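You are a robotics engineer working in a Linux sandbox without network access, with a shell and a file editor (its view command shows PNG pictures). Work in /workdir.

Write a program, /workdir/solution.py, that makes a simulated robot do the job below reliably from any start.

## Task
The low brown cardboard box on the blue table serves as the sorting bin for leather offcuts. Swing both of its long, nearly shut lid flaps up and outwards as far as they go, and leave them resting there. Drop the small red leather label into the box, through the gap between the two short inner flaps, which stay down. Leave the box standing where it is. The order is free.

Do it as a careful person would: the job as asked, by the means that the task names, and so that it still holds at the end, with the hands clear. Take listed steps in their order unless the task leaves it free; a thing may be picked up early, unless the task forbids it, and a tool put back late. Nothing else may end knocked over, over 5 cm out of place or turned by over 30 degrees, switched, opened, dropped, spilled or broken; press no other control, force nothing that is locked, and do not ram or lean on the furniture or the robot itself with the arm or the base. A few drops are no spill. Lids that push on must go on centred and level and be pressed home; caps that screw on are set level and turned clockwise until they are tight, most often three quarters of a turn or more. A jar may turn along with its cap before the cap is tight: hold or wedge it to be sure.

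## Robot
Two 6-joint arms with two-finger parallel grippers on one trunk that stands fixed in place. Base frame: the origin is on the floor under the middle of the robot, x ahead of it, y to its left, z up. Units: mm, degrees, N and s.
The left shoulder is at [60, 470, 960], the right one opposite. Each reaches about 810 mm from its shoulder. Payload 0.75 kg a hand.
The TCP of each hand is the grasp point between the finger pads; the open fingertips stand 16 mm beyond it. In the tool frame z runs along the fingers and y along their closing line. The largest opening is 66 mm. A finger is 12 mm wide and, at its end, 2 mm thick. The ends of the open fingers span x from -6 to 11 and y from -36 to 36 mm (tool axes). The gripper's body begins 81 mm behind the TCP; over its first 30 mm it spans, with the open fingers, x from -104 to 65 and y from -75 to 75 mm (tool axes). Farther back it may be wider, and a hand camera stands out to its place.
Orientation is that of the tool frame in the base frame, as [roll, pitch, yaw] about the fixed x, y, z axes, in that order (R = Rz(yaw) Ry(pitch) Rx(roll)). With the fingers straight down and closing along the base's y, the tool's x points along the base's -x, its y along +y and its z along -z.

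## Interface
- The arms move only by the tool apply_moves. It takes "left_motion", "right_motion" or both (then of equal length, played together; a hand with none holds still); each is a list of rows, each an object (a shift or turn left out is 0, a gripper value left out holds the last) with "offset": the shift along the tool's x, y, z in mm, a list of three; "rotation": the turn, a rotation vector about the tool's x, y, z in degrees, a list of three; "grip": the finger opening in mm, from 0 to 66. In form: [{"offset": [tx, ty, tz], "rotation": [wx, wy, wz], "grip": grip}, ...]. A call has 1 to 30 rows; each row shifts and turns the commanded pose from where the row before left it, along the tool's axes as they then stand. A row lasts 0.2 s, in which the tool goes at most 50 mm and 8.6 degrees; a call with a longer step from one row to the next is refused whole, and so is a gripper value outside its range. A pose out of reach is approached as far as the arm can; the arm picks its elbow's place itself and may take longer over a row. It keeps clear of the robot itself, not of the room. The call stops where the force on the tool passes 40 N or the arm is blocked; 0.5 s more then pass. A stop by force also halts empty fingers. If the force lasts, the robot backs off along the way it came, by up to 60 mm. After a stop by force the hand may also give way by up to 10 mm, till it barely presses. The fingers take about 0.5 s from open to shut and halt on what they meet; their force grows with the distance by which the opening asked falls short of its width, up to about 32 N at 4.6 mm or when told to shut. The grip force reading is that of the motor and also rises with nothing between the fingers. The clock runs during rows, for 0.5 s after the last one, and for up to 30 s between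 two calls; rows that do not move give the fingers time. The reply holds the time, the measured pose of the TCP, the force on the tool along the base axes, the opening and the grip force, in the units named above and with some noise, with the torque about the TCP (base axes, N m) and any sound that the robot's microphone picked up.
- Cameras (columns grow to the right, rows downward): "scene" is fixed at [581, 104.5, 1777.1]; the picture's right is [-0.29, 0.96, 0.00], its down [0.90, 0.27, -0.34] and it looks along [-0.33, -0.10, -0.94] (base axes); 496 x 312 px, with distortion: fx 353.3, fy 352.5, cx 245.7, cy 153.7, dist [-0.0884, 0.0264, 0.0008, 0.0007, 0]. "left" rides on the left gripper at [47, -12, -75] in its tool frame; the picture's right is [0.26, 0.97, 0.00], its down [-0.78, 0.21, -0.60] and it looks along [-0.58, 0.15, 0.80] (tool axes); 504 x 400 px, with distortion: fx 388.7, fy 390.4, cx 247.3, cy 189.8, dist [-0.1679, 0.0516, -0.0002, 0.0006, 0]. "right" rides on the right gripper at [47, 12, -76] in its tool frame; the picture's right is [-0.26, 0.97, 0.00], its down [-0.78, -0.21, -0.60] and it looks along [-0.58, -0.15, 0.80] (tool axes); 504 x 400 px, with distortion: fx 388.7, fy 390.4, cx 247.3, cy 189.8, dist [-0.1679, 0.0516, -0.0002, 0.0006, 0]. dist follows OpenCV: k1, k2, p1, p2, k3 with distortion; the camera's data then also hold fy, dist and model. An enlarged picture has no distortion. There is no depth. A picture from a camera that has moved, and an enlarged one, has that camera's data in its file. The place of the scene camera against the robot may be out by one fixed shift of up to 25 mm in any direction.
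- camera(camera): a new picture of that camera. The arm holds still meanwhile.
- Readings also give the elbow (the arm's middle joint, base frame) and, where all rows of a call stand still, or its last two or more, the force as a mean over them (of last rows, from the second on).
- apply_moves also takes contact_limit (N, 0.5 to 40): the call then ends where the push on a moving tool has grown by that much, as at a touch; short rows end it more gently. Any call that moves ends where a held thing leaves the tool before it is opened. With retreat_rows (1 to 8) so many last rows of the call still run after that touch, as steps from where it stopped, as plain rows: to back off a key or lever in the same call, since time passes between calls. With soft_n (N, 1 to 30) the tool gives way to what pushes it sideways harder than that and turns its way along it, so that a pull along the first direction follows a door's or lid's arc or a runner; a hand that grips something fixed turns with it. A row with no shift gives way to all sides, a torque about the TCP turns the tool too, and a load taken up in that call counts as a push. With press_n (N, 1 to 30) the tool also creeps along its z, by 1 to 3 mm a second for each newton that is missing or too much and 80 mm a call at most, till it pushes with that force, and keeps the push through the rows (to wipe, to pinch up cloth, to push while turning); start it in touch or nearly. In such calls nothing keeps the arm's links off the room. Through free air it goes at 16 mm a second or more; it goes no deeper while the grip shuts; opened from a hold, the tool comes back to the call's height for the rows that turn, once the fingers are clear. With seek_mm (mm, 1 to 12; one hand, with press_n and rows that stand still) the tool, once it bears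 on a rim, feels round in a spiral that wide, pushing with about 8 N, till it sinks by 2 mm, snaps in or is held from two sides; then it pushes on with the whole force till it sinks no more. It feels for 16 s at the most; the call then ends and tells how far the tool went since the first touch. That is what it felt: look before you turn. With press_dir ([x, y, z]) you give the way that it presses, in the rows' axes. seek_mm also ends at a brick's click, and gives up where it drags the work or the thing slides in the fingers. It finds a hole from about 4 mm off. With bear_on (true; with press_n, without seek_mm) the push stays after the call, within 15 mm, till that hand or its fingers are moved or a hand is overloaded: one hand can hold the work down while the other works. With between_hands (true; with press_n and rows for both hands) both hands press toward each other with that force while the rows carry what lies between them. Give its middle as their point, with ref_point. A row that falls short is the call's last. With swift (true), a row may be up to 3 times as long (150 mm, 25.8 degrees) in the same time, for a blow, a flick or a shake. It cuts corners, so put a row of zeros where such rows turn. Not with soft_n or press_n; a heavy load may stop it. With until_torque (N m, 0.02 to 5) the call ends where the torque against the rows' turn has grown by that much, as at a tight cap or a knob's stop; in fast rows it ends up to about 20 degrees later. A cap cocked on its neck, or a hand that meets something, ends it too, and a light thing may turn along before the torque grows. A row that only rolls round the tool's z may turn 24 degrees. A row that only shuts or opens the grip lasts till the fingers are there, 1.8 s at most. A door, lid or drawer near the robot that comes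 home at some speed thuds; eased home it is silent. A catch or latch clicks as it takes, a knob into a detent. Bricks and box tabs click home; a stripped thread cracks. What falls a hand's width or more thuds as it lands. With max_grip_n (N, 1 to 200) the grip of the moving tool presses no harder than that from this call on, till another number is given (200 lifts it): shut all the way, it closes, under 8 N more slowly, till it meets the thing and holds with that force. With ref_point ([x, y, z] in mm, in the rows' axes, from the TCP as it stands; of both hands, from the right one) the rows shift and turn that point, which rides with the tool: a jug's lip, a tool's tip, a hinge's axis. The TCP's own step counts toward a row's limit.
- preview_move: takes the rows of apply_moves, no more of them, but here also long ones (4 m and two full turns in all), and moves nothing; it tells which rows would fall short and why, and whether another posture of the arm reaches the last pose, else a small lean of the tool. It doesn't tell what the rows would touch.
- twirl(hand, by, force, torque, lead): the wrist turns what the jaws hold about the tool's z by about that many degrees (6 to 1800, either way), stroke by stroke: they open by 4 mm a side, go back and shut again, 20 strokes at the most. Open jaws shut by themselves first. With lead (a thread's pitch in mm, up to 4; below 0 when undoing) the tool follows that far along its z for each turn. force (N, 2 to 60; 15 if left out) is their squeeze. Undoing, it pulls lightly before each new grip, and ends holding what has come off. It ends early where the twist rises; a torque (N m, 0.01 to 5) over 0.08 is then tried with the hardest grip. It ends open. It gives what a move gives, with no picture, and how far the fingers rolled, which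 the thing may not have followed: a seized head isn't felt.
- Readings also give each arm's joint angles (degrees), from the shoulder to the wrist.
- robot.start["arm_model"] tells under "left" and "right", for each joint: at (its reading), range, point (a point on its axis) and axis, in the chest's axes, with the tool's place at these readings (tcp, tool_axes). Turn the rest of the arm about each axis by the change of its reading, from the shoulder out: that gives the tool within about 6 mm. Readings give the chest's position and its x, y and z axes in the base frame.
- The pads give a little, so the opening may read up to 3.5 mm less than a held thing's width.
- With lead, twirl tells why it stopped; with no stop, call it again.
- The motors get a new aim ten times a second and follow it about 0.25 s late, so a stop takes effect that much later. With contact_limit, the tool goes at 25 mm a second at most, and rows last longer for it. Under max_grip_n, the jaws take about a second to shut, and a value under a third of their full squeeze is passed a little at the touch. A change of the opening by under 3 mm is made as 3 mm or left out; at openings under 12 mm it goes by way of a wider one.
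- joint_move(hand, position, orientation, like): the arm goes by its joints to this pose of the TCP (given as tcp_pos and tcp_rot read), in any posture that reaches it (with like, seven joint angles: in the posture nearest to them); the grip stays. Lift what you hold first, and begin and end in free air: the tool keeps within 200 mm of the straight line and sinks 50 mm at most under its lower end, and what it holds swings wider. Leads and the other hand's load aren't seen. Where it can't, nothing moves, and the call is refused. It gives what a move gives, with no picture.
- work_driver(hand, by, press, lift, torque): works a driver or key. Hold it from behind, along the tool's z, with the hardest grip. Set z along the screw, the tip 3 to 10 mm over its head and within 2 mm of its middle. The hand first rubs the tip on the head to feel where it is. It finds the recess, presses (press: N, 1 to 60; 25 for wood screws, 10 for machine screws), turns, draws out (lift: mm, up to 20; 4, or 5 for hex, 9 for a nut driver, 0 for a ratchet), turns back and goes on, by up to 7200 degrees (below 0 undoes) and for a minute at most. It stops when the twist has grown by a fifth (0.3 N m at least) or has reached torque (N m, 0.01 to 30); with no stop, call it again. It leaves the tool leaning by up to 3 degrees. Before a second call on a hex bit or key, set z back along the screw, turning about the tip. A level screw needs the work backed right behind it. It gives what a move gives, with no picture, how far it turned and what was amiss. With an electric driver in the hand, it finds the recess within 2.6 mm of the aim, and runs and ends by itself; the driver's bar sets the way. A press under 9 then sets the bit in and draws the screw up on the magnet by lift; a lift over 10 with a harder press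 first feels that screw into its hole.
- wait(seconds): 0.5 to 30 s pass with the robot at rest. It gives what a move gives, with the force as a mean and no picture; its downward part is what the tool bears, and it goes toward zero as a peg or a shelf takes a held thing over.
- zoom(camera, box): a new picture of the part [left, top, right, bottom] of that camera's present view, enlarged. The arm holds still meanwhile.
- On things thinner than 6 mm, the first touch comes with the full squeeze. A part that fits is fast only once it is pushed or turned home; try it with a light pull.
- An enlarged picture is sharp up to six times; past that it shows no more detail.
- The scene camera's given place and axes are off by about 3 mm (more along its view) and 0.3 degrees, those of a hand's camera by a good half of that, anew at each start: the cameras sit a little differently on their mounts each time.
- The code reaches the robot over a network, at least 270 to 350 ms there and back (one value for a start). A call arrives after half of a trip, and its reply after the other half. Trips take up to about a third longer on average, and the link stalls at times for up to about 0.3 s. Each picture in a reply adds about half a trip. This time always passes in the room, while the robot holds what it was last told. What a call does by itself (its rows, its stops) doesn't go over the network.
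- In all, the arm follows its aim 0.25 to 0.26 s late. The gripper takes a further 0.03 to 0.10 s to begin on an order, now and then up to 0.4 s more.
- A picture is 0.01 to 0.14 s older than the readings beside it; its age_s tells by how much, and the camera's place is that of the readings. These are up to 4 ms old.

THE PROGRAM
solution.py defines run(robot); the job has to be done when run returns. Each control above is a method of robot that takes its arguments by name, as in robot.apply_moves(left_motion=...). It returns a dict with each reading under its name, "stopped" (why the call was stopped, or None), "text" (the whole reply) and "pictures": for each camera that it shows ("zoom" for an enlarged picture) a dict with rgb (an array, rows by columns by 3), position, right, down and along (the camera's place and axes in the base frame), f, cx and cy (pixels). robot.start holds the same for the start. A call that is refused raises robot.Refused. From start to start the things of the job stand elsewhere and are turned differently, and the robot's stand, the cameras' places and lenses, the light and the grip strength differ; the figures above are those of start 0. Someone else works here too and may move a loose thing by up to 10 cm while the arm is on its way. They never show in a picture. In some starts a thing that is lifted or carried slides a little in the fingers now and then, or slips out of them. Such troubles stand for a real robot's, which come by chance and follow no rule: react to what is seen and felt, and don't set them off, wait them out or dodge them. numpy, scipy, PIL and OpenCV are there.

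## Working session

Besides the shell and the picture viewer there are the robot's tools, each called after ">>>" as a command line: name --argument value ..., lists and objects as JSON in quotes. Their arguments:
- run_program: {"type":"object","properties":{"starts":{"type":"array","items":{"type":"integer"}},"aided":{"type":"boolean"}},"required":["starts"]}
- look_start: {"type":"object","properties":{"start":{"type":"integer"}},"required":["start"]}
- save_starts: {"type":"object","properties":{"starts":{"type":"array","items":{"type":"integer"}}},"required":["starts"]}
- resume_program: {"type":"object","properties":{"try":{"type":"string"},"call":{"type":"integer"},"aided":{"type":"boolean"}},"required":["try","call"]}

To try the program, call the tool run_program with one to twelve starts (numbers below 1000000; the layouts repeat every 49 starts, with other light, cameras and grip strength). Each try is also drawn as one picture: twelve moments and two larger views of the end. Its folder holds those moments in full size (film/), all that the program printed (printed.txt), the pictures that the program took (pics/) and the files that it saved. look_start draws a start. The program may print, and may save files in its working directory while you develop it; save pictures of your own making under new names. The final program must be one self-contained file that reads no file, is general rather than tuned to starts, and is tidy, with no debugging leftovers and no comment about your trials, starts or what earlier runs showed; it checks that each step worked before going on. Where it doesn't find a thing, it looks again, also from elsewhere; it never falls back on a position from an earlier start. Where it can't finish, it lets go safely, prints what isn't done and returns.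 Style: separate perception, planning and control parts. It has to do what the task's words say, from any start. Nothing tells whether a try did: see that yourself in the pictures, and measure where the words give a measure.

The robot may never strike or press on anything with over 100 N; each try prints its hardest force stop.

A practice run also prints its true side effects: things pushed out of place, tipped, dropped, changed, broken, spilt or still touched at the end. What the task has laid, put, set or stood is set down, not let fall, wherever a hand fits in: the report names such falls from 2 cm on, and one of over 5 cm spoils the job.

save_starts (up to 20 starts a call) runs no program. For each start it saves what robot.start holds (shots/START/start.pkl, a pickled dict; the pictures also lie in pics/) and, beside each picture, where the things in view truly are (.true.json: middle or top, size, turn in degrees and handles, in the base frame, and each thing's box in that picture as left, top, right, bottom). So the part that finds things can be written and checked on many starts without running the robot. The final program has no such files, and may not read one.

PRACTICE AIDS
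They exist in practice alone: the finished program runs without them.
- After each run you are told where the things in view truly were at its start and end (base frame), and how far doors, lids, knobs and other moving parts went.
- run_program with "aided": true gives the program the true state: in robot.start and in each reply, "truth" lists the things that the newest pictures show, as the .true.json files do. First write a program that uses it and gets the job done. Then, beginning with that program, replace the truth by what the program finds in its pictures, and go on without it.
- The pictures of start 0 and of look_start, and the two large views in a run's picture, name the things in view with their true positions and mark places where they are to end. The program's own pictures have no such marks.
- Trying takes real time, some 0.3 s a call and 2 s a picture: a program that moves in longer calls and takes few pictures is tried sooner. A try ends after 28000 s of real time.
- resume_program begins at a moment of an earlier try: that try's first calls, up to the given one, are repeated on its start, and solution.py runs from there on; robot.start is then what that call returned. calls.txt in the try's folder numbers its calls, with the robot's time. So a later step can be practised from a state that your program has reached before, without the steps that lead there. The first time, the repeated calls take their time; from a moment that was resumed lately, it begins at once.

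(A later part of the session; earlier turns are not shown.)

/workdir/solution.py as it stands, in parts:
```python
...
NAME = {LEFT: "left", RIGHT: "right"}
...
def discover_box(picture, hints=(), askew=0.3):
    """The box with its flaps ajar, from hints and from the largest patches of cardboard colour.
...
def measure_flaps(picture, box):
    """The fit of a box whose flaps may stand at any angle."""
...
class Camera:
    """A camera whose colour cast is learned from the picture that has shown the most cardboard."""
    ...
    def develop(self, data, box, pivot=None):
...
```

View /workdir/runs/040_start7021/film.png

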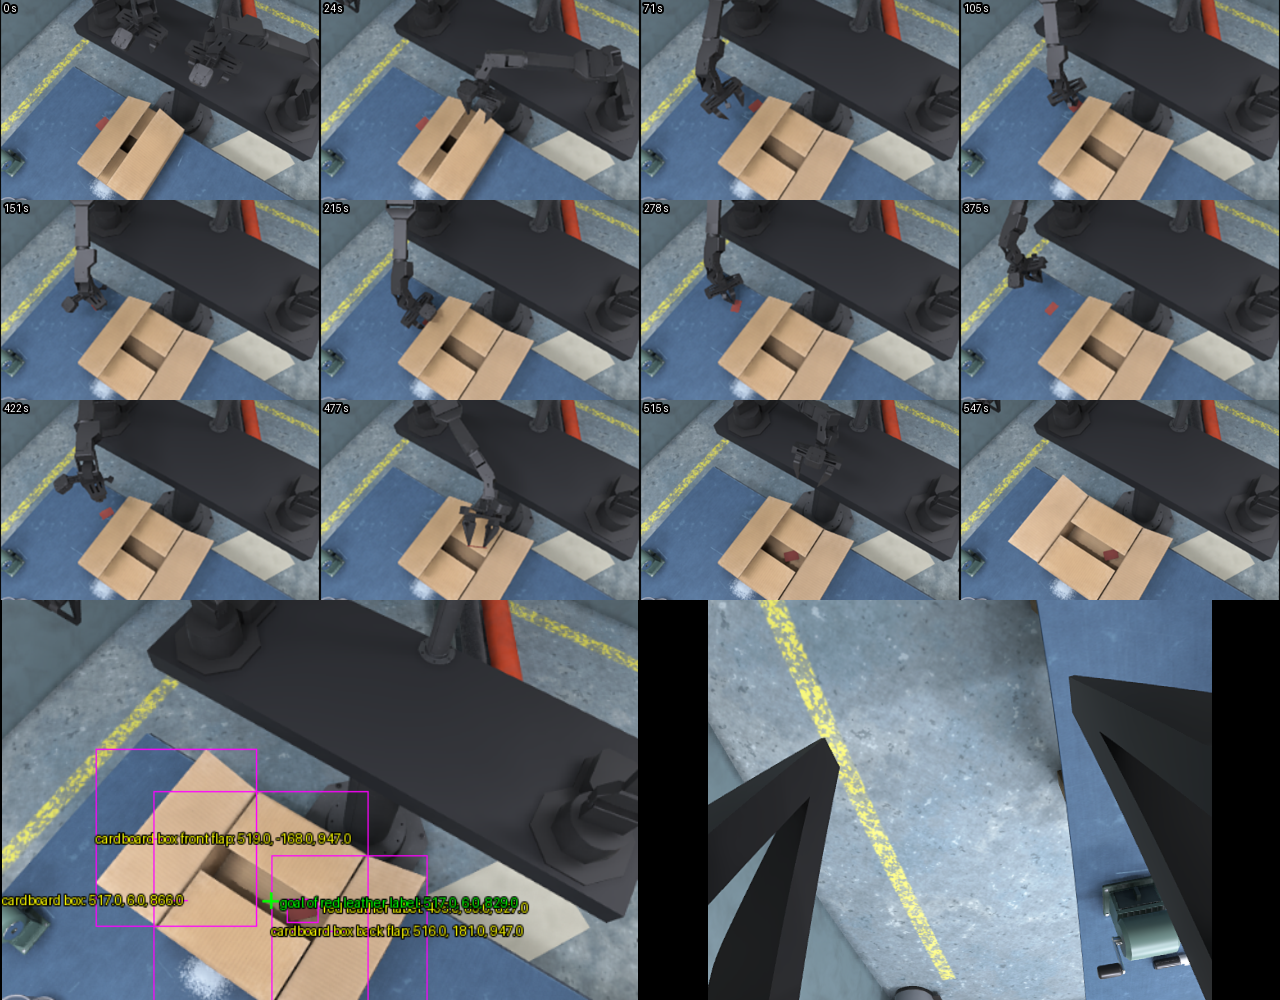

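View /workdir/runs/040_start7041/film.png

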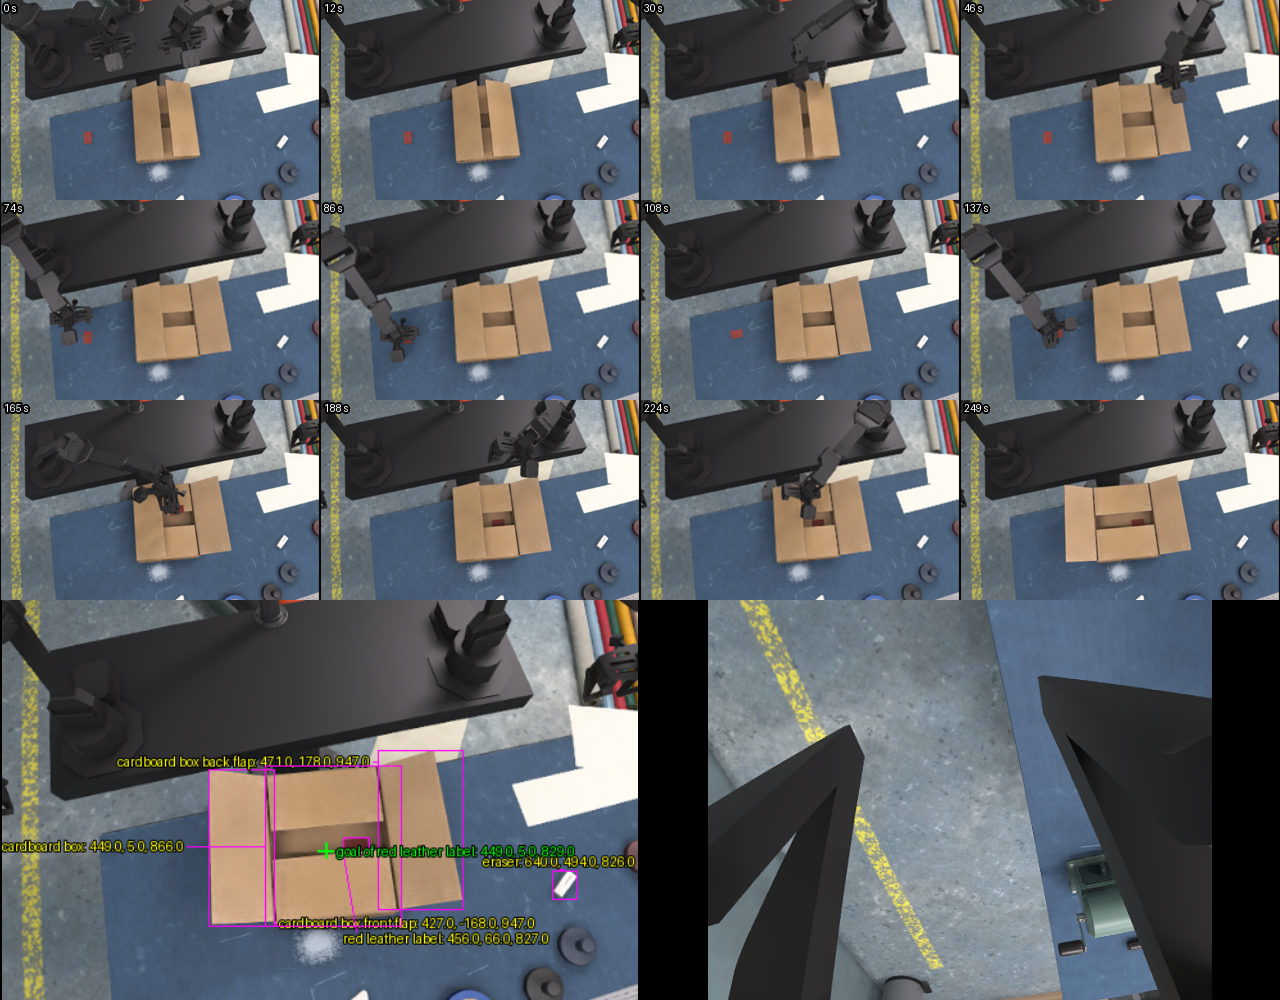

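```bash
cd /workdir && cat runs/040_start7041/calls.txt | awk '{printf "%s:%s:%s ", $1,$2,$4} END {print ""}'; ls runs/040_start7041/pics | grep png | tr '\n' ' '; echo; cat mont.py; cat pics.py | head -40
```

```text
1:0.9:joint_move 2:2.0:joint_move 3:6.7:apply_moves 4:10.5:apply_moves 5:10.8:camera 6:11.6:camera 7:12.3:zoom 8:18.3:apply_moves 9:18.6:camera 10:19.2:camera 11:22.5:apply_moves 12:22.9:camera 13:24.5:apply_moves 14:25.6:apply_moves 15:26.6:apply_moves 16:27.0:camera 17:29.5:apply_moves 18:34.4:apply_moves 19:34.8:zoom 20:36.0:apply_moves 21:36.4:zoom 22:37.6:apply_moves 23:38.0:zoom 24:39.2:apply_moves 25:39.6:zoom 26:40.9:apply_moves 27:41.2:zoom 28:42.5:apply_moves 29:42.8:zoom 30:44.1:apply_moves 31:44.4:zoom 32:45.7:apply_moves 33:46.0:zoom 34:47.3:apply_moves 35:47.6:zoom 36:49.5:apply_moves 37:53.2:apply_moves 38:53.6:camera 39:54.2:zoom 40:74.4:apply_moves 41:74.8:camera 42:75.4:camera 43:75.9:camera 44:77.6:apply_moves 45:78.0:camera 46:79.4:apply_moves 47:79.8:camera 48:81.1:apply_moves 49:82.2:apply_moves 50:83.2:apply_moves 51:84.3:apply_moves 52:85.3:apply_moves 53:86.4:apply_moves 54:87.4:apply_moves 55:88.5:apply_moves 56:91.7:apply_moves 57:93.2:apply_moves 58:96.5:apply_moves 59:96.8:camera 60:100.7:apply_moves 61:101.8:joint_move 62:103.8:apply_moves 63:107.4:apply_moves 64:107.8:camera 65:108.4:zoom 66:129.5:apply_moves 67:129.8:camera 68:130.4:camera 69:131.0:camera 70:132.6:apply_moves 71:133.0:camera 72:134.4:apply_moves 73:134.8:camera 74:136.0:apply_moves 75:137.1:apply_moves 76:138.1:apply_moves 77:139.2:apply_moves 78:140.2:apply_moves 79:141.3:apply_moves 80:142.3:apply_moves 81:143.4:apply_moves 82:146.2:apply_moves 83:147.7:apply_moves 84:151.1:apply_moves 85:151.4:camera 86:158.6:apply_moves 87:164.8:apply_moves 88:165.1:camera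 89:165.7:camera 90:168.0:apply_moves 91:168.4:camera 92:170.1:apply_moves 93:172.1:apply_moves 94:172.5:camera 95:179.7:apply_moves 96:180.7:apply_moves 97:181.1:camera 98:181.7:zoom 99:187.2:apply_moves 100:187.6:camera 101:188.2:camera 102:191.1:apply_moves 103:191.4:camera 104:192.8:apply_moves 105:193.8:apply_moves 106:194.9:apply_moves 107:196.0:apply_moves 108:197.2:apply_moves 109:199.2:apply_moves 110:203.9:apply_moves 111:204.2:camera 112:204.9:zoom 113:210.6:apply_moves 114:210.9:camera 115:211.6:camera 116:214.8:apply_moves 117:215.2:camera 118:216.5:apply_moves 119:217.6:apply_moves 120:218.6:apply_moves 121:219.7:apply_moves 122:220.7:apply_moves 123:221.1:camera 124:223.6:apply_moves 125:229.5:apply_moves 126:229.8:zoom 127:231.3:apply_moves 128:231.6:zoom 129:232.9:apply_moves 130:233.2:zoom 131:234.5:apply_moves 132:234.9:zoom 133:236.1:apply_moves 134:236.5:zoom 135:237.7:apply_moves 136:238.1:zoom 137:239.4:apply_moves 138:239.7:zoom 139:241.6:apply_moves 140:247.7:apply_moves 141:248.1:camera 142:248.7:zoom 
000_left.png 000_right.png 000_scene.png 006_scene.png 007_scene.png 008_zoom.png 011_scene.png 012_left.png 014_left.png 019_left.png 023_zoom.png 026_zoom.png 028_zoom.png 030_zoom.png 033_zoom.png 035_zoom.png 037_zoom.png 039_zoom.png 042_zoom.png 046_scene.png 047_zoom.png 050_scene.png 051_right.png 052_right.png 054_right.png 056_right.png 071_right.png 078_scene.png 079_zoom.png 082_scene.png 083_right.png 084_right.png 086_right.png 088_right.png 102_right.png 106_scene.png 107_right.png 109_right.png 112_right.png 116_scene.png 117_zoom.png 119_scene.png 120_left.png 122_left.png 131_scene.png 132_zoom.png 134_scene.png 135_left.png 137_left.png 143_left.png 147_zoom.png 149_zoom.png 151_zoom.png 153_zoom.png 156_zoom.png 158_zoom.png 160_zoom.png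 163_scene.png 164_zoom.png 
import pickle,sys,numpy as np,cv2
cam=sys.argv[1]; ss=[int(a) for a in sys.argv[3:]]
ims=[]
for s in ss:
    im=pickle.load(open(f'shots/{s}/start.pkl','rb'))['pictures'][cam]['rgb'][...,::-1].copy()
    cv2.putText(im,str(s),(5,20),0,0.7,(0,255,255),2); ims.append(im)
n=4
while len(ims)%n: ims.append(ims[0]*0)
cv2.imwrite(sys.argv[2],np.vstack([np.hstack(ims[i:i+n]) for i in range(0,len(ims),n)]))
from dev import *
import glob,sys
d=sorted(glob.glob('runs/%s*'%sys.argv[1]),key=len)[0]
fs=sorted(glob.glob(d+'/pics/*.png'))[3:]
if len(sys.argv)>2: fs=eval('fs[%s]'%sys.argv[2]) if ',' not in sys.argv[2] else [fs[i] for i in eval(sys.argv[2])]
k=float(sys.argv[3]) if len(sys.argv)>3 else .75
ims=[]
for f in fs:
    im=cv2.resize(cv2.imread(f),None,fx=k,fy=k,interpolation=cv2.INTER_AREA if k<1 else cv2.INTER_CUBIC); cv2.putText(im,f.split('/')[-1][:-4],(5,18),0,.55,(0,255,255),1); ims.append(im)
grid(ims,min(len(ims),int(3.1/k)),'tmp/a.png')
```

```bash
cd /workdir && python - <<'E'
import cv2, numpy as np
d='runs/040_start7041/pics/'
fs=['120_left','122_left','132_zoom','135_left','137_left','143_left']
ims=[]
for f in fs:
    im=cv2.imread(d+f+'.png'); im=cv2.resize(im,(504,400)); cv2.putText(im,f,(5,18),0,.55,(0,255,255),1); ims.append(im)
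cv2.imwrite('tmp/a.png',np.vstack([np.hstack(ims[:3]),np.hstack(ims[3:])]))
E
sed -n 520,1060p solution.py
```

```text
def find_label(picture, error, box, level=None):
    """The label, if the picture shows it on the table or on top of the box.
    Unless its level is given, it is taken to lie on what the camera would see there without it."""
    found = []
    for pixels in label_blobs(picture, 40):
        eye, (ray,) = picture.rays(pixels.mean(axis=0), error)
        depth = box.entry(eye, ray)
        height = level or (eye[2] + depth * ray[2] if np.isfinite(depth) else box.foot[2])
        middle, length, width, yaw = footprint(picture.on_level(pixels, height + 2, error))
        label = Label(np.r_[middle, height], yaw)
        misfit = np.abs([length, width] / (2 * LABEL_HALF[:2]) - 1).sum()
        x, y, z = box.local(label.foot)
        if box.in_gap(label.foot):
            limit = 0.25 * (eye[2] - height < 300)      # it bridges the gap, which shows only from nearby
        elif z < DECK - 5 and abs(x - 40) < 200 and abs(y) < 400 and length > 28:
            limit = 1.3                                 # beside the box it may be half hidden or stand on its edge
        else:
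            limit = 0.7 * (np.hypot(x, y) < 520)
        if misfit < limit:
            found.append((misfit, label))
    return min(found, key=lambda each: each[0])[1] if found else None


def shows_label_inside(picture, error, box):
    """Whether the label shows through the gap between the inner flaps, smaller than if it lay on them."""
    for pixels in label_blobs(picture, 150):
        points = box.local(picture.on_level(pixels, box.foot[2] + DECK, error))
        through = np.all(np.abs(points[:, :2]) < [GAP_HALF + 3, BOX_HALF[1]], axis=1)
        if through.mean() > 0.9 and footprint(points)[1] < 1.8 * LABEL_HALF[0]:
            return True
    return False


def shows_red(picture, error, point):
    """Whether the picture has the label's colour round this point."""
    ticks = np.arange(-30, 31, 6)
    pixels = picture.project(point, error) + np.array(list(itertools.product(ticks, ticks)))
    return np.mean(sample(picture.evidence(Label)[0], pixels[None]) > 0.3) > 0.2


def edge_offsets(picture, box, side):
    """How far, in mm, the picture's edges lie beside the box's sample points.
    It is nan where there is no edge, and near the flap on this side."""
    fitter = OutlineFit(picture, box, NO_ERROR, np.ones(9))
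    points = fitter.points(fitter.prior)
    index, _, offsets, found, _ = fitter.match(fitter.prior, 1)
    result = np.full(len(points), np.nan)
    result[index[found]] = offsets[found]
    result[side * box.local(points)[:, 1] > 90] = np.nan
    return result * np.linalg.norm(points - picture.position, axis=1) / picture.focal[0]


def drift(before, after):
    """How far the box has moved between two sets of edge offsets."""
    change = (after - before)[np.isfinite(after - before)]
    if len(change) < 15:
        return 0.0
    return np.percentile(np.abs(np.median(sliding_window_view(change, 9), axis=1)), 90)


class Camera:
    """A camera whose colour cast is learned from the picture that has shown the most cardboard."""

    FEWEST_SAMPLES = 60

    def __init__(self, robot, name):
        self.robot, self.name = robot, name
        self.shift = np.zeros(3)            # corrects the camera's given place
        self.forget_cast()

    def forget_cast(self):
        self.gains, self.samples = np.ones(3, np.float32), self.FEWEST_SAMPLES

    def develop(self, data, box, pivot=None):
        picture = Picture(data, pivot, self.shift)
        colours = picture.cardboard_colours(box)
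        if len(colours) > self.samples:
            gains = CARDBOARD / np.median(colours / colours[:, 1:2], axis=0)
            if np.abs(np.log(gains)).max() < 0.2:
                self.gains = gains.astype(np.float32)
                self.samples = self.FEWEST_SAMPLES if box is None else len(colours)
        picture.gains = self.gains
        return picture

    def first_picture(self, box):
        return self.develop(self.robot.start["pictures"][self.name], box)

    def picture(self, box, pivot=None):
        return self.develop(self.robot.camera(camera=self.name)["pictures"][self.name], box, pivot)

    def close_up(self, box):
        """An enlarged picture of the box, for a camera that stands still."""
        view, middle = self.first_picture(box), box.at([0, 0, DECK])
        width = min(700 * view.focal[0] / np.linalg.norm(middle - view.position), view.size[0])
        half = np.floor(view.size * width / view.size[0] / 2)
        centre = np.clip(view.project(middle)[0].round(), half, view.size - half)
        frame = [int(v) for v in np.r_[centre - half, centre + half]]
        return self.develop(self.robot.zoom(camera=self.name, box=frame)["pictures"]["zoom"], box)


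# ============================================================================
# Planning
# ============================================================================

DOWN = np.diag([-1.0, 1.0, -1.0])       # fingers down, closing along y
TIP = 16.0                              # the fingertips stand so far beyond the TCP
TIP_HALF = 5.5                          # half the width of a fingertip
OPEN = 66.0


class Kinematics:
    """An arm with a turntable, two parallel joints and a ball wrist, elbow up."""

    def __init__(self, side, model, chest):
        points, self.side = np.array(model["point"]), side
        upper, heading = points[3] - points[1], np.cross(model["axis"][1], [0, 0, 1])
        self.shoulder = np.array(chest) + points[1]
        links = [upper, points[5] - points[3], model["tcp"] - points[5]]
        self.upper, self.fore, self.hand = np.linalg.norm(links, axis=1)
        self.crook = np.degrees(np.arctan2(upper @ heading, upper[2])) - model["at"][1]
        self.low, self.high = np.array(model["range"])[[0, 1, 3, 4, 5, 6]].T
        self.low[[2, 4]] = self.crook + 14, 8       # clear of the stretched elbow and wrist

    def forward(self, joints):
        """The tool's poses and the elbow's places."""
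        q1, q2, q3, q4, q5, q6 = np.moveaxis(joints, -1, 0)
        elbow = self.shoulder + self.upper * (turn("z", q1) @ turn("y", q2 + self.crook))[..., 2]
        forearm = turn("z", q1) @ turn("y", q2 + q3)
        axes = forearm @ turn("z", q4) @ turn("y", q5) @ turn("z", q6)
        return Pose(elbow + self.fore * forearm[..., 2] + self.hand * axes[..., 2], axes), elbow

    def inverse(self, pose):
        """Joint angles for poses; the elbow comes out stretched where they are out of reach."""
        x, y, z = np.moveaxis(pose.at([0, 0, -self.hand]) - self.shoulder, -1, 0)
        cosine = (x * x + y * y + z * z - self.upper ** 2 - self.fore ** 2) / (2 * self.upper * self.fore)
        bend = np.arccos(np.clip(cosine, -1, 1))
        lead = np.arctan2(self.fore * np.sin(bend), self.upper + self.fore * np.cos(bend))
        q1 = np.degrees(np.arctan2(y, x))
        q2, q3 = np.degrees(np.arctan2(np.hypot(x, y), z) - lead) - self.crook, np.degrees(bend) + self.crook
        m = turn("y", -q2 - q3) @ turn("z", -q1) @ pose.axes
        wrist = (np.arctan2(m[..., 1, 2], m[..., 0, 2]), np.arccos(np.clip(m[..., 2, 2], -1, 1)),
                 np.arctan2(m[..., 2, 1], -m[..., 2, 0]))
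        return vector(q1, q2, q3, *np.degrees(wrist))

    def margin(self, joints):
        """Degrees that the joint nearest to its limit has left."""
        return np.minimum(joints - self.low, self.high - joints).min(axis=-1)

    def bend(self, joints):
        """Degrees by which the elbow is bent. A nearly straight arm is unsteady, and its friction reads as a push."""
        return joints[..., 2] - self.crook

    def parking(self):
        """A pose high beside the work, out of the scene camera's way."""
        return Pose(self.shoulder + [295, 52 * self.side, 190], DOWN)

    def body_spheres(self):
        """Spheres (x, y, z, radius in the tool's axes) round the rail, cameras and wrist."""
        rail = [(x, y, -96, 15) for x in (-20, 20) for y in (-60, -30, 0, 30, 60)]
        cameras = [(52, -12 * self.side, -81, 14), (45, -12 * self.side, -105, 16), (-82, 10, -105, 24),
                   (-82, -10, -105, 24), (-55, 0, -125, 25)]
        return np.array(rail + cameras + [(0, 0, z, 36) for z in (-130, -165, -200)], float)

    def line_of_sight(self):
        """The direction, in the tool's axes, in which the hand camera sees the fingertips."""
        return unit(np.array([-47.0, 12.0 * self.side, 76.0 + TIP]))


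def finger_spheres(gap, fingers=(1, -1), start=0):
    """Spheres along the edges of the fingers, from start mm behind their tips on."""
    return np.array([(edge * (TIP_HALF + 0.19 * d), finger * (gap / 2 + 1 + 0.27 * d), TIP - d, 1 + 0.13 * d)
                     for d in (1, 10, 20, 32, 45, 60, 78) if d >= start for finger in fingers for edge in (1, -1)])


def clearance(pose, spheres, blocks, floor=-np.inf):
    """Least distance of the tool's spheres from the blocks and from the level floor."""
    centres = pose.position[..., None, :] + spheres[:, :3] @ np.swapaxes(pose.axes, -1, -2)
    distances = np.min([centres[..., 2] - floor] + [b.distance(centres) for b in blocks], axis=0)
    return (distances - spheres[:, 3]).min(axis=-1)


def short(value, wanted):
    return np.maximum(wanted - value, 0)


def combinations(*choices):
    return np.array(list(itertools.product(*choices)), float).T


def cheapest(plans):
    """Of tuples that begin with a cost, the cheapest."""
    return min(plans, key=lambda plan: plan[0])


def plan_transit(kin, start, goal, box):
    """Joint waypoints of a short way from start to goal that clears the box and keeps high over
    the table; None if there is none. At either end the hand may first draw back, then rise."""
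    def exits(joints):
        drawn = [kin.inverse(kin.forward(joints)[0].advanced([0, 0, -back])) for back in (50, 110)]
        return [[joints, each, each - [0, lift, 0, 0, 0, 0]] for lift in (0, 5, 11, 18, 28)
                for each in [joints] + [d for d in drawn if kin.margin(d) > 0]]

    def eased(values, wanted, slope):
        """The wanted value along the paths; less near their ends, where it may be out of the question."""
        ends = [values[:, [k]] - 3 + slope * np.linalg.norm(tips - tips[:, [k]], axis=2) for k in (0, -1)]
        return np.minimum(np.minimum(*ends), wanted)

    paths = np.array([first + last[::-1] for first in exits(start) for last in exits(goal)])
    poses = kin.forward(np.concatenate([np.linspace(paths[:, k], paths[:, k + 1], count, axis=1)
                                        for k, count in enumerate((5, 6, 30, 6, 5))], axis=1))[0]
    tips = poses.at([0, 0, TIP])
    room = clearance(poses, np.vstack([kin.body_spheres(), finger_spheres(OPEN)]), box.blocks(), box.foot[2])
    height = tips[..., 2] - box.foot[2]
    cost = (np.linalg.norm(np.diff(tips, axis=1), axis=2).sum(axis=1)
            + 20 * short(room, eased(room, 45, 0.3)).max(axis=1)
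            + 5 * short(height, eased(height, 180, 0.6)).max(axis=1))
    cost[np.any(room < eased(room, 15, 0.1), axis=1)] = np.inf
    return paths[np.argmin(cost)] if np.isfinite(cost.min()) else None


def plan_view(kin, box, target, distance, way=(0, 0, -1), near=None):
    """The cost of the best pose from which the hand camera sees the target, and that pose.
    It looks about the given way, in the box's frame, and in a posture near the given joint angles."""
    lean, pitch, roll = combinations(np.arange(-60, 61, 10), np.arange(-40, 71, 10), np.arange(0, 360, 15))
    axes = turn("x", lean) @ turn("y", -pitch) @ DOWN @ turn("z", roll)
    pose = Pose.putting([0, 0, TIP] + distance * kin.line_of_sight(), target, axes)
    joints, sight = kin.inverse(pose), axes @ kin.line_of_sight()
    spheres = np.vstack([kin.body_spheres(), finger_spheres(OPEN)])
    margin, room = kin.margin(joints), clearance(pose, spheres, box.blocks(), box.foot[2] + 90)
    askew = np.degrees(np.arccos(np.clip(sight @ box.axes @ unit(np.array(way, float)), -1, 1)))
    cost = short(margin, 15) ** 2 / 10 + short(room, 70) / 2 + 40 * np.isfinite(box.entry(target, -sight))
    cost += askew if near is None else askew / 4 + np.linalg.norm(joints - near, axis=1) / 5
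    cost[(margin < 3) | (room < 45)] = np.inf
    best = np.argmin(cost)
    return cost[best], pose[best]


@dataclass
class Swing:
    """A way to swing a flap: the open hand straddles its edge, and one finger pushes from the inside.
    The hand leans towards the flap's side and pitches forwards; both change along the swing."""
    side: int
    place: float            # along the hinge
    first_lean: float
    first_pitch: float
    last_lean: float
    last_pitch: float

    @staticmethod
    def hook(angle):
        """How far the fingertip reaches past the edge. It is drawn back while the flap lies flat,
        so that the finger's friction lifts the edge instead of shoving the box."""
        return np.interp(angle, [FLAP_AJAR, -20], [32, 21])

    def pose(self, box, angle, depth, aside):
        """The pose with the fingertip depth mm past the edge of the flap at this angle, and aside mm off it."""
        share = np.clip((angle - FLAP_AJAR) / (FLAP_STOP - FLAP_AJAR), 0, 1)
        lean = self.first_lean + share * (self.last_lean - self.first_lean)
        pitch = self.first_pitch + share * (self.last_pitch - self.first_pitch)
        way_in = box.axes @ turn("x", -self.side * np.maximum(angle, -lean))
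        tip = box.flap_point(self.side, self.place, 2 * FLAP_HALF[2], angle) + way_in @ [0, -self.side * aside, -depth]
        axes = box.axes @ turn("x", self.side * lean) @ turn("y", -pitch) @ DOWN
        return Pose.putting(np.array([TIP_HALF / 2, -self.side * OPEN / 2, TIP]), tip, axes)

    def approaching(self, box, distance):
        return self.pose(box, box.flaps[self.side], -distance, 14)

    def entering(self, box):
        """Poses on the way in; the finger closes up to the flap once its tip is past the edge."""
        angle = box.flaps[self.side]
        return [self.pose(box, angle, depth, aside) for depth, aside in ((4, 14), (15, 8), (self.hook(angle), 4))]

    def pushing(self, box, angle):
        return self.pose(box, angle, self.hook(angle), 0)

    def leaving(self, box):
        """The pose in which the hand is clear of the open flap."""
        return self.pose(box, FLAP_STOP, 15, 40)


def plan_swing(kin, box, side):
    """The cost of the best way for this arm to swing a flap, and that way."""
    options = combinations((-40, -65, -90, -115), (5, 12, 20, 28, 35), (0, 12, 25, 37, 50),
                           (-30, -10, 10, 25, 40, 52, 64), (0, 15, 30, 45))
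    swing, start = Swing(side, *options), box.flaps[side]
    steps = [(pose, start) for pose in [swing.approaching(box, 45), *swing.entering(box)]]
    steps += [(swing.pushing(box, a), a) for a in np.linspace(min(start, FLAP_STOP - 20), FLAP_STOP + 4, 8)]
    steps += [(swing.leaving(box), FLAP_STOP)]
    idle = np.vstack([kin.body_spheres(), finger_spheres(OPEN, (side,))])
    joints = np.array([kin.inverse(pose) for pose, _ in steps])
    margin = kin.margin(joints).min(axis=0)
    room = np.min([clearance(pose, idle, box.with_flap(side, a).blocks()) for pose, a in steps], axis=0)
    slit = np.min([clearance(pose, finger_spheres(OPEN, (-side,)), [box.body_block(), box.flap_block(-side)])
                   for pose, _ in steps[:5]], axis=0)
    twist = np.abs(np.diff(joints, axis=0)).max(axis=(0, 2))
    stretch = short(kin.bend(joints).min(axis=0), 35)
    cost = (short(margin, 20) ** 2 / 10 + short(room, 22) + 2 * short(slit, 8) + twist / 5 + stretch ** 2 / 3
            + np.abs(swing.first_lean - 22) / 3 + swing.first_pitch / 4 + np.abs(swing.place + 40) / 12
            + np.abs(swing.last_lean - 20) / 15 + swing.last_pitch / 15)
    cost[(margin < 3) | (room < 8) | (slit < -2)] = np.inf
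    best = np.argmin(cost)
    return cost[best], Swing(side, *options[:, best])


@dataclass
class Touch:
    """A way to bring the fingertips down at the label: the hand's turn about z, and its lean."""
    heading: float
    lean: float

    def axes(self, yaw):
        return turn("z", yaw + self.heading) @ turn("y", -self.lean) @ DOWN

    def hovering(self, label, kin, height):
        """A pose on the way down to the label, with the label in the hand camera's view."""
        return self.pose(label).advanced(-max(height - 12, 0) * kin.line_of_sight()).moved([0, 0, min(height, 12)])

    def cost(self, kin, box, label):
        margin, room = np.inf, np.inf
        for height in (0, 12, 28, 45, 62, 80, 100, 120):
            pose, gap = self.hovering(label, kin, height), np.max(self.opening) if height < 70 else OPEN
            margin = np.minimum(margin, kin.margin(kin.inverse(pose)))
            room = np.minimum(room, np.min([
                clearance(pose, kin.body_spheres(), box.blocks(), label.foot[2]),
                clearance(pose, finger_spheres(gap), box.flap_blocks()) + 2,
                clearance(pose, finger_spheres(gap, start=20), [box.body_block()]) + 8], axis=0))
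        unsteady = short(kin.bend(kin.inverse(self.pose(label))), 40)
        cost = short(margin, 20) ** 2 / 10 + short(room, 25) ** 2 / 5 + np.abs(self.lean) + 3 * unsteady
        return np.where((margin < 3) | (room < 6), np.inf, cost)


@dataclass
class Grasp(Touch):
    """The fingers pinch two opposite edges of the label; the heading counts from the label's own."""

    @property
    def width(self):
        return 2 * np.where(self.heading % 180 == 0, LABEL_HALF[1], LABEL_HALF[0])

    @property
    def opening(self):
        return np.minimum(self.width + 18, OPEN)

    def pose(self, label):
        """The pose with the lowest part of the fingertips on the ground beside the label."""
        axes, a = self.axes(label.yaw), np.radians(self.lean)
        ahead = np.clip(self.lean / 25, -1, 1) * (TIP_HALF - 1.5)
        middle = label.foot + vector(0, 0, TIP_HALF * np.abs(np.sin(a)) - ahead * np.sin(a))
        return Pose(middle - (axes @ vector(ahead, 0, TIP)[..., None])[..., 0], axes)

    def held(self, label):
        """The label as a block in the tool's frame."""
        pose, block = self.pose(label), label.blocks()[0]
        return Block((block.centre - pose.position) @ pose.axes, pose.axes.T @ block.axes, block.half)


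@dataclass
class Drag(Touch):
    """The shut fingertips press on the label's middle and slide it along."""
    roll: float
    shift: np.ndarray
    opening = 0.0

    def pose(self, label):
        axes = self.axes(0) @ turn("z", self.roll)
        height = 2 * LABEL_HALF[2] + np.abs(axes[..., 2, :2]) @ [TIP_HALF, 2]
        return Pose.putting(np.array([0, 0, TIP]), label.foot + vector(0, 0, height), axes)


def plan_drag(kin, box, label):
    """The cost of sliding the label to a better place, and the best way to do that.
    From the top of the box it goes to the gap, on the table to the free ground beside the box."""
    x, y, z = box.local(label.foot)
    if z > DECK / 2:
        way = [-x - np.copysign(12, x), 0, 0]
    else:
        beside = abs(y) > BOX_HALF[1] + 35 or abs(x) < BOX_HALF[0]
        way = [beside * (np.clip(x, -70, 10) - x), np.copysign(np.clip(abs(y) + 20, 275, 300), y) - y, 0]
    shift = box.axes @ way * 160 / max(np.linalg.norm(way), 160)
    options = combinations(np.arange(0, 360, 15), (0, 10, 20, 30, 37, 44, 51), np.arange(0, 360, 30))
    cost = np.max([Drag(*options, shift).cost(kin, box, label.moved(share * shift)) for share in (0, 0.5, 1)], axis=0)
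    best = np.argmin(cost)
    return cost[best], Drag(*options[:, best], shift)


@dataclass
class Release:
    """Where to let go: the tool's axes and the held label's middle, in the box's frame."""
    axes: np.ndarray
    spot: np.ndarray
    held: Block

    def pose(self, box):
        return Pose.putting(self.held.centre, box.at(self.spot), box.axes @ self.axes)

    def hovering(self, box, height):
        return self.pose(box).advanced([0, 0, -height / 2]).moved([0, 0, height / 2])


def plan_release(kin, box, held, gap):
    """The cost of the best pose from which the held label falls through the gap, and that pose."""
    lean, pitch, roll = combinations(np.arange(-20, 71, 10), np.arange(-10, 61, 10), np.arange(0, 360, 10))
    axes = turn("x", lean) @ turn("y", -pitch) @ DOWN @ turn("z", roll)
    spare = GAP_HALF - np.abs(axes @ held.axes)[:, 0] @ held.half
    axes, spare = axes[spare > 7], spare[spare > 7]
    index, y, height = combinations(range(len(axes)), np.arange(-80, 81, 20), (10, 16, 24, 34, 46, 60))
    axes, spare = axes[index.astype(int)], spare[index.astype(int)]
    release = Release(axes, vector(0, y, DECK + height), held)
    margin = np.min([kin.margin(kin.inverse(release.hovering(box, h))) for h in (0, 60)], axis=0)
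    keep = margin > 3
    if not keep.any():
        return np.inf, None
    release, margin, spare = Release(axes[keep], release.spot[keep], held), margin[keep], spare[keep]
    pose, (_, y, z) = release.pose(box), release.spot.T
    room = np.min([clearance(pose, kin.body_spheres(), box.blocks()),
                   clearance(pose, finger_spheres(gap + 12), box.flap_blocks()),
                   clearance(pose, finger_spheres(gap + 12), [box.body_block()]) + 14], axis=0)
    for side, angle in box.flaps.items():
        if angle < 0:
            edge = box.local(box.flap_point(side, 0, 2 * FLAP_HALF[2], angle))[1]
            room = np.minimum(room, side * (edge - y) - 25)
    view = np.degrees(np.arccos(-(pose.axes @ kin.line_of_sight())[:, 2]))
    cost = (short(margin, 20) ** 2 / 10 + short(room, 22) ** 2 / 5 + (z - DECK) / 2 + 2 * short(spare, 13)
            + np.abs(y) / 20 + np.maximum(view - 30, 0) / 4)
    cost[room < 8] = np.inf
    best = np.argmin(cost)
    return cost[best], Release(release.axes[best], release.spot[best], held)


def plan_delivery(kin, box, label):
    """The cost of picking up the label and dropping it through the gap, and the best grasp for that."""
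    best, leans = (np.inf, None), np.arange(-50, 51, 5)
    for heading in () if box.in_gap(label.foot) else (0, 180, 90, 270):
        costs = Grasp(heading, leans).cost(kin, box, label) + 12 * (heading % 180 != 0)
        if costs.min() < best[0]:
            grasp = Grasp(heading, leans[np.argmin(costs)])
            best = cheapest([best, (costs.min() + plan_release(kin, box, grasp.held(label), grasp.width)[0], grasp)])
    return best


# ============================================================================
# Control
# ============================================================================

class Setback(Exception):
    """A step did not work; the job looks again and carries on."""


class Arm:
    """One arm with its hand camera. Poses given to it are true ones, as far as the hand
    camera's last fit has shown the error of the readings."""

    # Each joint's angle less its command, as the angle grows and as it falls, with the hand at
    # the shoulder; the second joint sags more for each mm that it holds the hand out.
    LAG = np.array([[-0.17, -0.76, -0.03, -0.18, -0.28, -0.18], [0.17, 0.41, 0.93, 0.18, 0.28, 0.18]])
    LAG_PER_MM = np.array([[0, 0.0017, 0, 0, 0, 0], [0, 0.0036, 0, 0, 0, 0]])

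    def __init__(self, robot, side):
        self.robot, self.side, self.name = robot, side, NAME[side]
        self.kin = Kinematics(side, robot.start["arm_model"][self.name], robot.start["chest position"])
        self.camera = Camera(robot, self.name)
        self.setbacks = Counter()           # by the purpose of the step
        self.error = NO_ERROR               # turns the tool's axes as read into the true ones
        self.learned_lag = np.zeros((2, 6))
        self.take(robot.start)
        self.rest()

    def take(self, reply):
        axes = Rotation.from_euler("xyz", reply[f"{self.name}_tcp_rot"], degrees=True).as_matrix()
        self.reading = Pose(np.array(reply[f"{self.name}_tcp_pos"], float), axes)
        self.joints = self.kin.inverse(self.reading)
        self.gap = reply[f"{self.name}_finger_gap"]

    def rest(self):
        """Command the arm to where it is, so that its command is known."""
        self.command, self.aim = self.reading, self.joints
        self.slack = np.full(6, 0.5)        # of each joint: 0 after its angle grew, 1 after it fell
        angles = Rotation.from_matrix(self.reading.axes).as_euler("xyz", degrees=True)
        with suppress(self.robot.Refused):
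            self.take(self.robot.joint_move(hand=self.name, position=self.reading.position.tolist(),
                                            orientation=angles.tolist()))

    def true_pose(self, joints):
        pose = self.kin.forward(joints)[0]
        return Pose(pose.position, matrix(self.error) @ pose.axes)

    @property
    def pose(self):
        return self.true_pose(self.joints)

    def joints_for(self, pose):
        joints = self.kin.inverse(Pose(pose.position, matrix(-self.error) @ pose.axes))
        return np.clip(joints, self.kin.low - [0, 0, 6, 0, 4, 0], self.kin.high - 1.5)

    def picture(self, box):
        return self.camera.picture(box, self.reading.position)

    def send(self, rows, **options):
        for first in range(0, len(rows), 30):
            try:
                reply = self.robot.apply_moves(**{f"{self.name}_motion": rows[first:first + 30]}, **options)
            except self.robot.Refused as refusal:
                reply = {"stopped": refusal}
            else:
                self.take(reply)
            if reply["stopped"] or "out of reach" in reply["text"]:
                self.rest()
                raise Setback(f"the {self.name} arm stopped early: {reply['stopped'] or 'out of reach'}")

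    def rows_to(self, pose):
        """Rows that take the command to this pose."""
        shift, spin = pose.position - self.command.position, rotvec(self.command.axes.T @ pose.axes)
        count = int(max(np.linalg.norm(shift) / 45, np.linalg.norm(spin) / 8)) + 1
        rows = [{"offset": (shift @ self.command.axes @ matrix(spin * k / count) / count).tolist(),
                 "rotation": (spin / count).tolist()} for k in range(count)]
        self.command = pose
        return rows

    def lags(self):
        radius = np.linalg.norm((self.kin.forward(self.aim)[0].position - self.kin.shoulder)[:2])
        return self.LAG + self.LAG_PER_MM * radius + self.learned_lag

    def learn_lags(self, before):
        """After a move through free air, correct the lags of the joints that moved or fell short."""
        surprise = self.joints - self.kin.inverse(self.command) - self.lags()
        way = np.array([[1], [-1]])
        shown = (self.slack == [[0], [1]]) & ((way * (self.joints - before) > 0.1) | (way * surprise < 0))
        self.learned_lag = np.clip(self.learned_lag + 0.6 * shown * surprise, -0.6, 0.6)

    def follow(self, waypoints, pace=30.0, grip=None, free=True):
        """Go through joint waypoints at about pace mm a row, leading each joint by its lag."""
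        before, rows = self.joints, []
        for goal in waypoints:
            if rows and np.array_equal(goal, self.aim):
                continue
            ends = self.kin.forward(np.array([self.aim, goal]))[0]
            length = max(np.linalg.norm(np.diff(ends.position, axis=0)), 5 * np.abs(goal - self.aim).max())
            for step in np.linspace(self.aim, goal, int(length / pace) + 2)[1:]:
                self.slack, self.aim = np.clip(self.slack - 9 * (step - self.aim), 0, 1), step
                growing, falling = self.lags()
```

View /workdir/tmp/a.png

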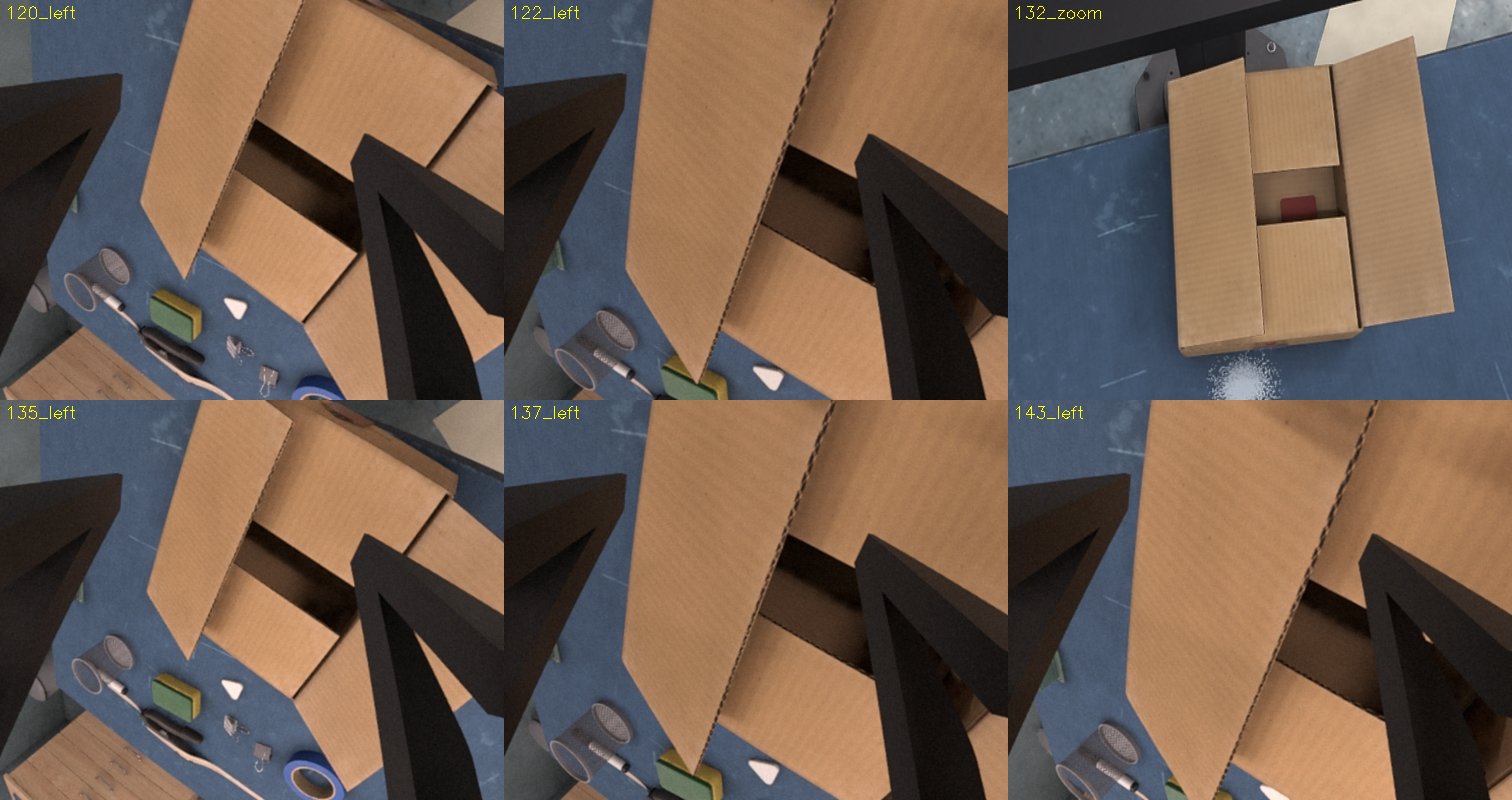

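```bash
cd /workdir && cat dev.py | head -40; python - <<'E'
import json, cv2, numpy as np, sys
sys.path.insert(0,'.')
import solution as S
d='runs/040_start7041/pics/'
def load(n):
    j=json.load(open(d+n+'.json')); j['rgb']=cv2.imread(d+n+'.png')[...,::-1]; return j
cam=S.Camera(None,'scene')
box=S.discover_box(cam.develop(load('007_scene'),None))
for n in ['008_zoom','047_zoom','079_zoom','117_zoom','132_zoom','164_zoom']:
    f=S.measure_flaps(cam.develop(load(n),box),box); box=f.thing
    print(n, {S.NAME[k]:round(float(v),1) for k,v in box.flaps.items()}, f.count)
E
python -m pyflakes solution.py 2>&1 | head; grep -nE "open\(|pickle|truth|imwrite|start [0-9]|trial|TODO" solution.py; cmp solution.py runs/040_start7001/solution.py && echo same; for r in runs/039_* runs/040_*; do echo "$r $(grep -c 'left the tool\|slipped' $r/printed.txt) $(grep -c Setback $r/printed.txt)"; done
```

```text
import pickle,json,numpy as np,cv2
from scipy.spatial.transform import Rotation as Rot
def start(s): return pickle.load(open(f'shots/{s}/start.pkl','rb'))
def truth(s):
    T={}
    for c in ['scene','left','right']:
        for t in json.load(open(f'shots/{s}/pics/000_{c}.true.json'))['things']: T.setdefault(t['name'],t)
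    return T
def loadpic(path):
    p=json.load(open(path+'.json'))
    for k in ['position','right','down','along','dist']:
        if k in p: p[k]=np.array(p[k],float)
    p['rgb']=cv2.imread(path+'.png')[...,::-1].copy(); return p
def proj(p,X):
    X=np.atleast_2d(X)-p['position']; z=X@p['along']; x=X@p['right']/z; y=X@p['down']/z
    if 'dist' in p:
        k1,k2,p1,p2,k3=p['dist']; r2=x*x+y*y; g=1+k1*r2+k2*r2*r2
        x,y=x*g+2*p1*x*y+p2*(r2+2*x*x),y*g+p1*(r2+2*y*y)+2*p2*x*y
    return np.c_[p['cx']+p['f']*x,p['cy']+p.get('fy',p['f'])*y]
def Rz(a): return Rot.from_euler('z',a,degrees=True).as_matrix()
def boxedges(T):
    b=T['cardboard box']; R=Rz(b['yaw']); c=np.array([*b['centre'][:2],820.]); E=[]
    def loop(P): 
        for i in range(len(P)): E.append((c+R@np.array(P[i]),c+R@np.array(P[(i+1)%len(P)])))
    for z in (0,92): loop([(154,124,z),(-154,124,z),(-154,-124,z),(154,-124,z)])
    for s,n in ((-1,'front'),(1,'back')):
        a=np.radians(T[f'cardboard box {n} flap']['now']); y=s*(122+121*np.sin(a)); z=97+121*np.cos(a)
        loop([(152,s*122,97),(-152,s*122,97),(-152,y,z),(152,y,z)])
    for s in (-1,1): E.append((c+R@[s*30,-120,93],c+R@[s*30,120,93]))
    return E
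def draw(p,E,k=2):
    im=cv2.resize(p['rgb'][...,::-1],None,fx=k,fy=k,interpolation=cv2.INTER_CUBIC)
    for a,b in E:
        P=proj(p,np.linspace(a,b,30)); cv2.polylines(im,[((P+.5)*k-.5).round().astype(np.int32)],False,(0,255,0),1)
    return im
def grid(ims,n,path):
    h=max(i.shape[0] for i in ims); w=max(i.shape[1] for i in ims)
    ims=[cv2.copyMakeBorder(i,0,h-i.shape[0],0,w-i.shape[1],cv2.BORDER_CONSTANT) for i in ims]
    while len(ims)%n: ims.append(ims[0]*0)
    cv2.imwrite(path,np.vstack([np.hstack(ims[i:i+n]) for i in range(0,len(ims),n)]))
008_zoom {'left': -60.3, 'right': -60.1} 232
047_zoom {'left': 60.5, 'right': -67.7} 255
079_zoom {'left': 60.1, 'right': -67.3} 254
117_zoom {'left': 60.0, 'right': -67.3} 254
132_zoom {'left': 60.1, 'right': -67.3} 254
164_zoom {'left': 58.5, 'right': 59.8} 290
python3.13: No module named pyflakes
same
runs/039_start6004 0 0
runs/039_start6005 0 1
runs/039_start6020 2 2
runs/039_start6045 0 0
runs/039_start6049 1 1
runs/039_start6054 0 0
runs/039_start6058 1 2
runs/039_start6061 0 0
runs/039_start6065 0 0
runs/039_start6072 0 0
runs/039_start6076 0 0
runs/039_start6078 0 0
runs/040_start7001 1 1
runs/040_start7006 0 1
runs/040_start7011 0 0
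runs/040_start7016 0 0
runs/040_start7021 4 5
runs/040_start7026 1 1
runs/040_start7031 0 0
runs/040_start7036 1 1
runs/040_start7041 1 2
runs/040_start7046 0 0
runs/040_start7102 0 0
runs/040_start7157 0 0
```

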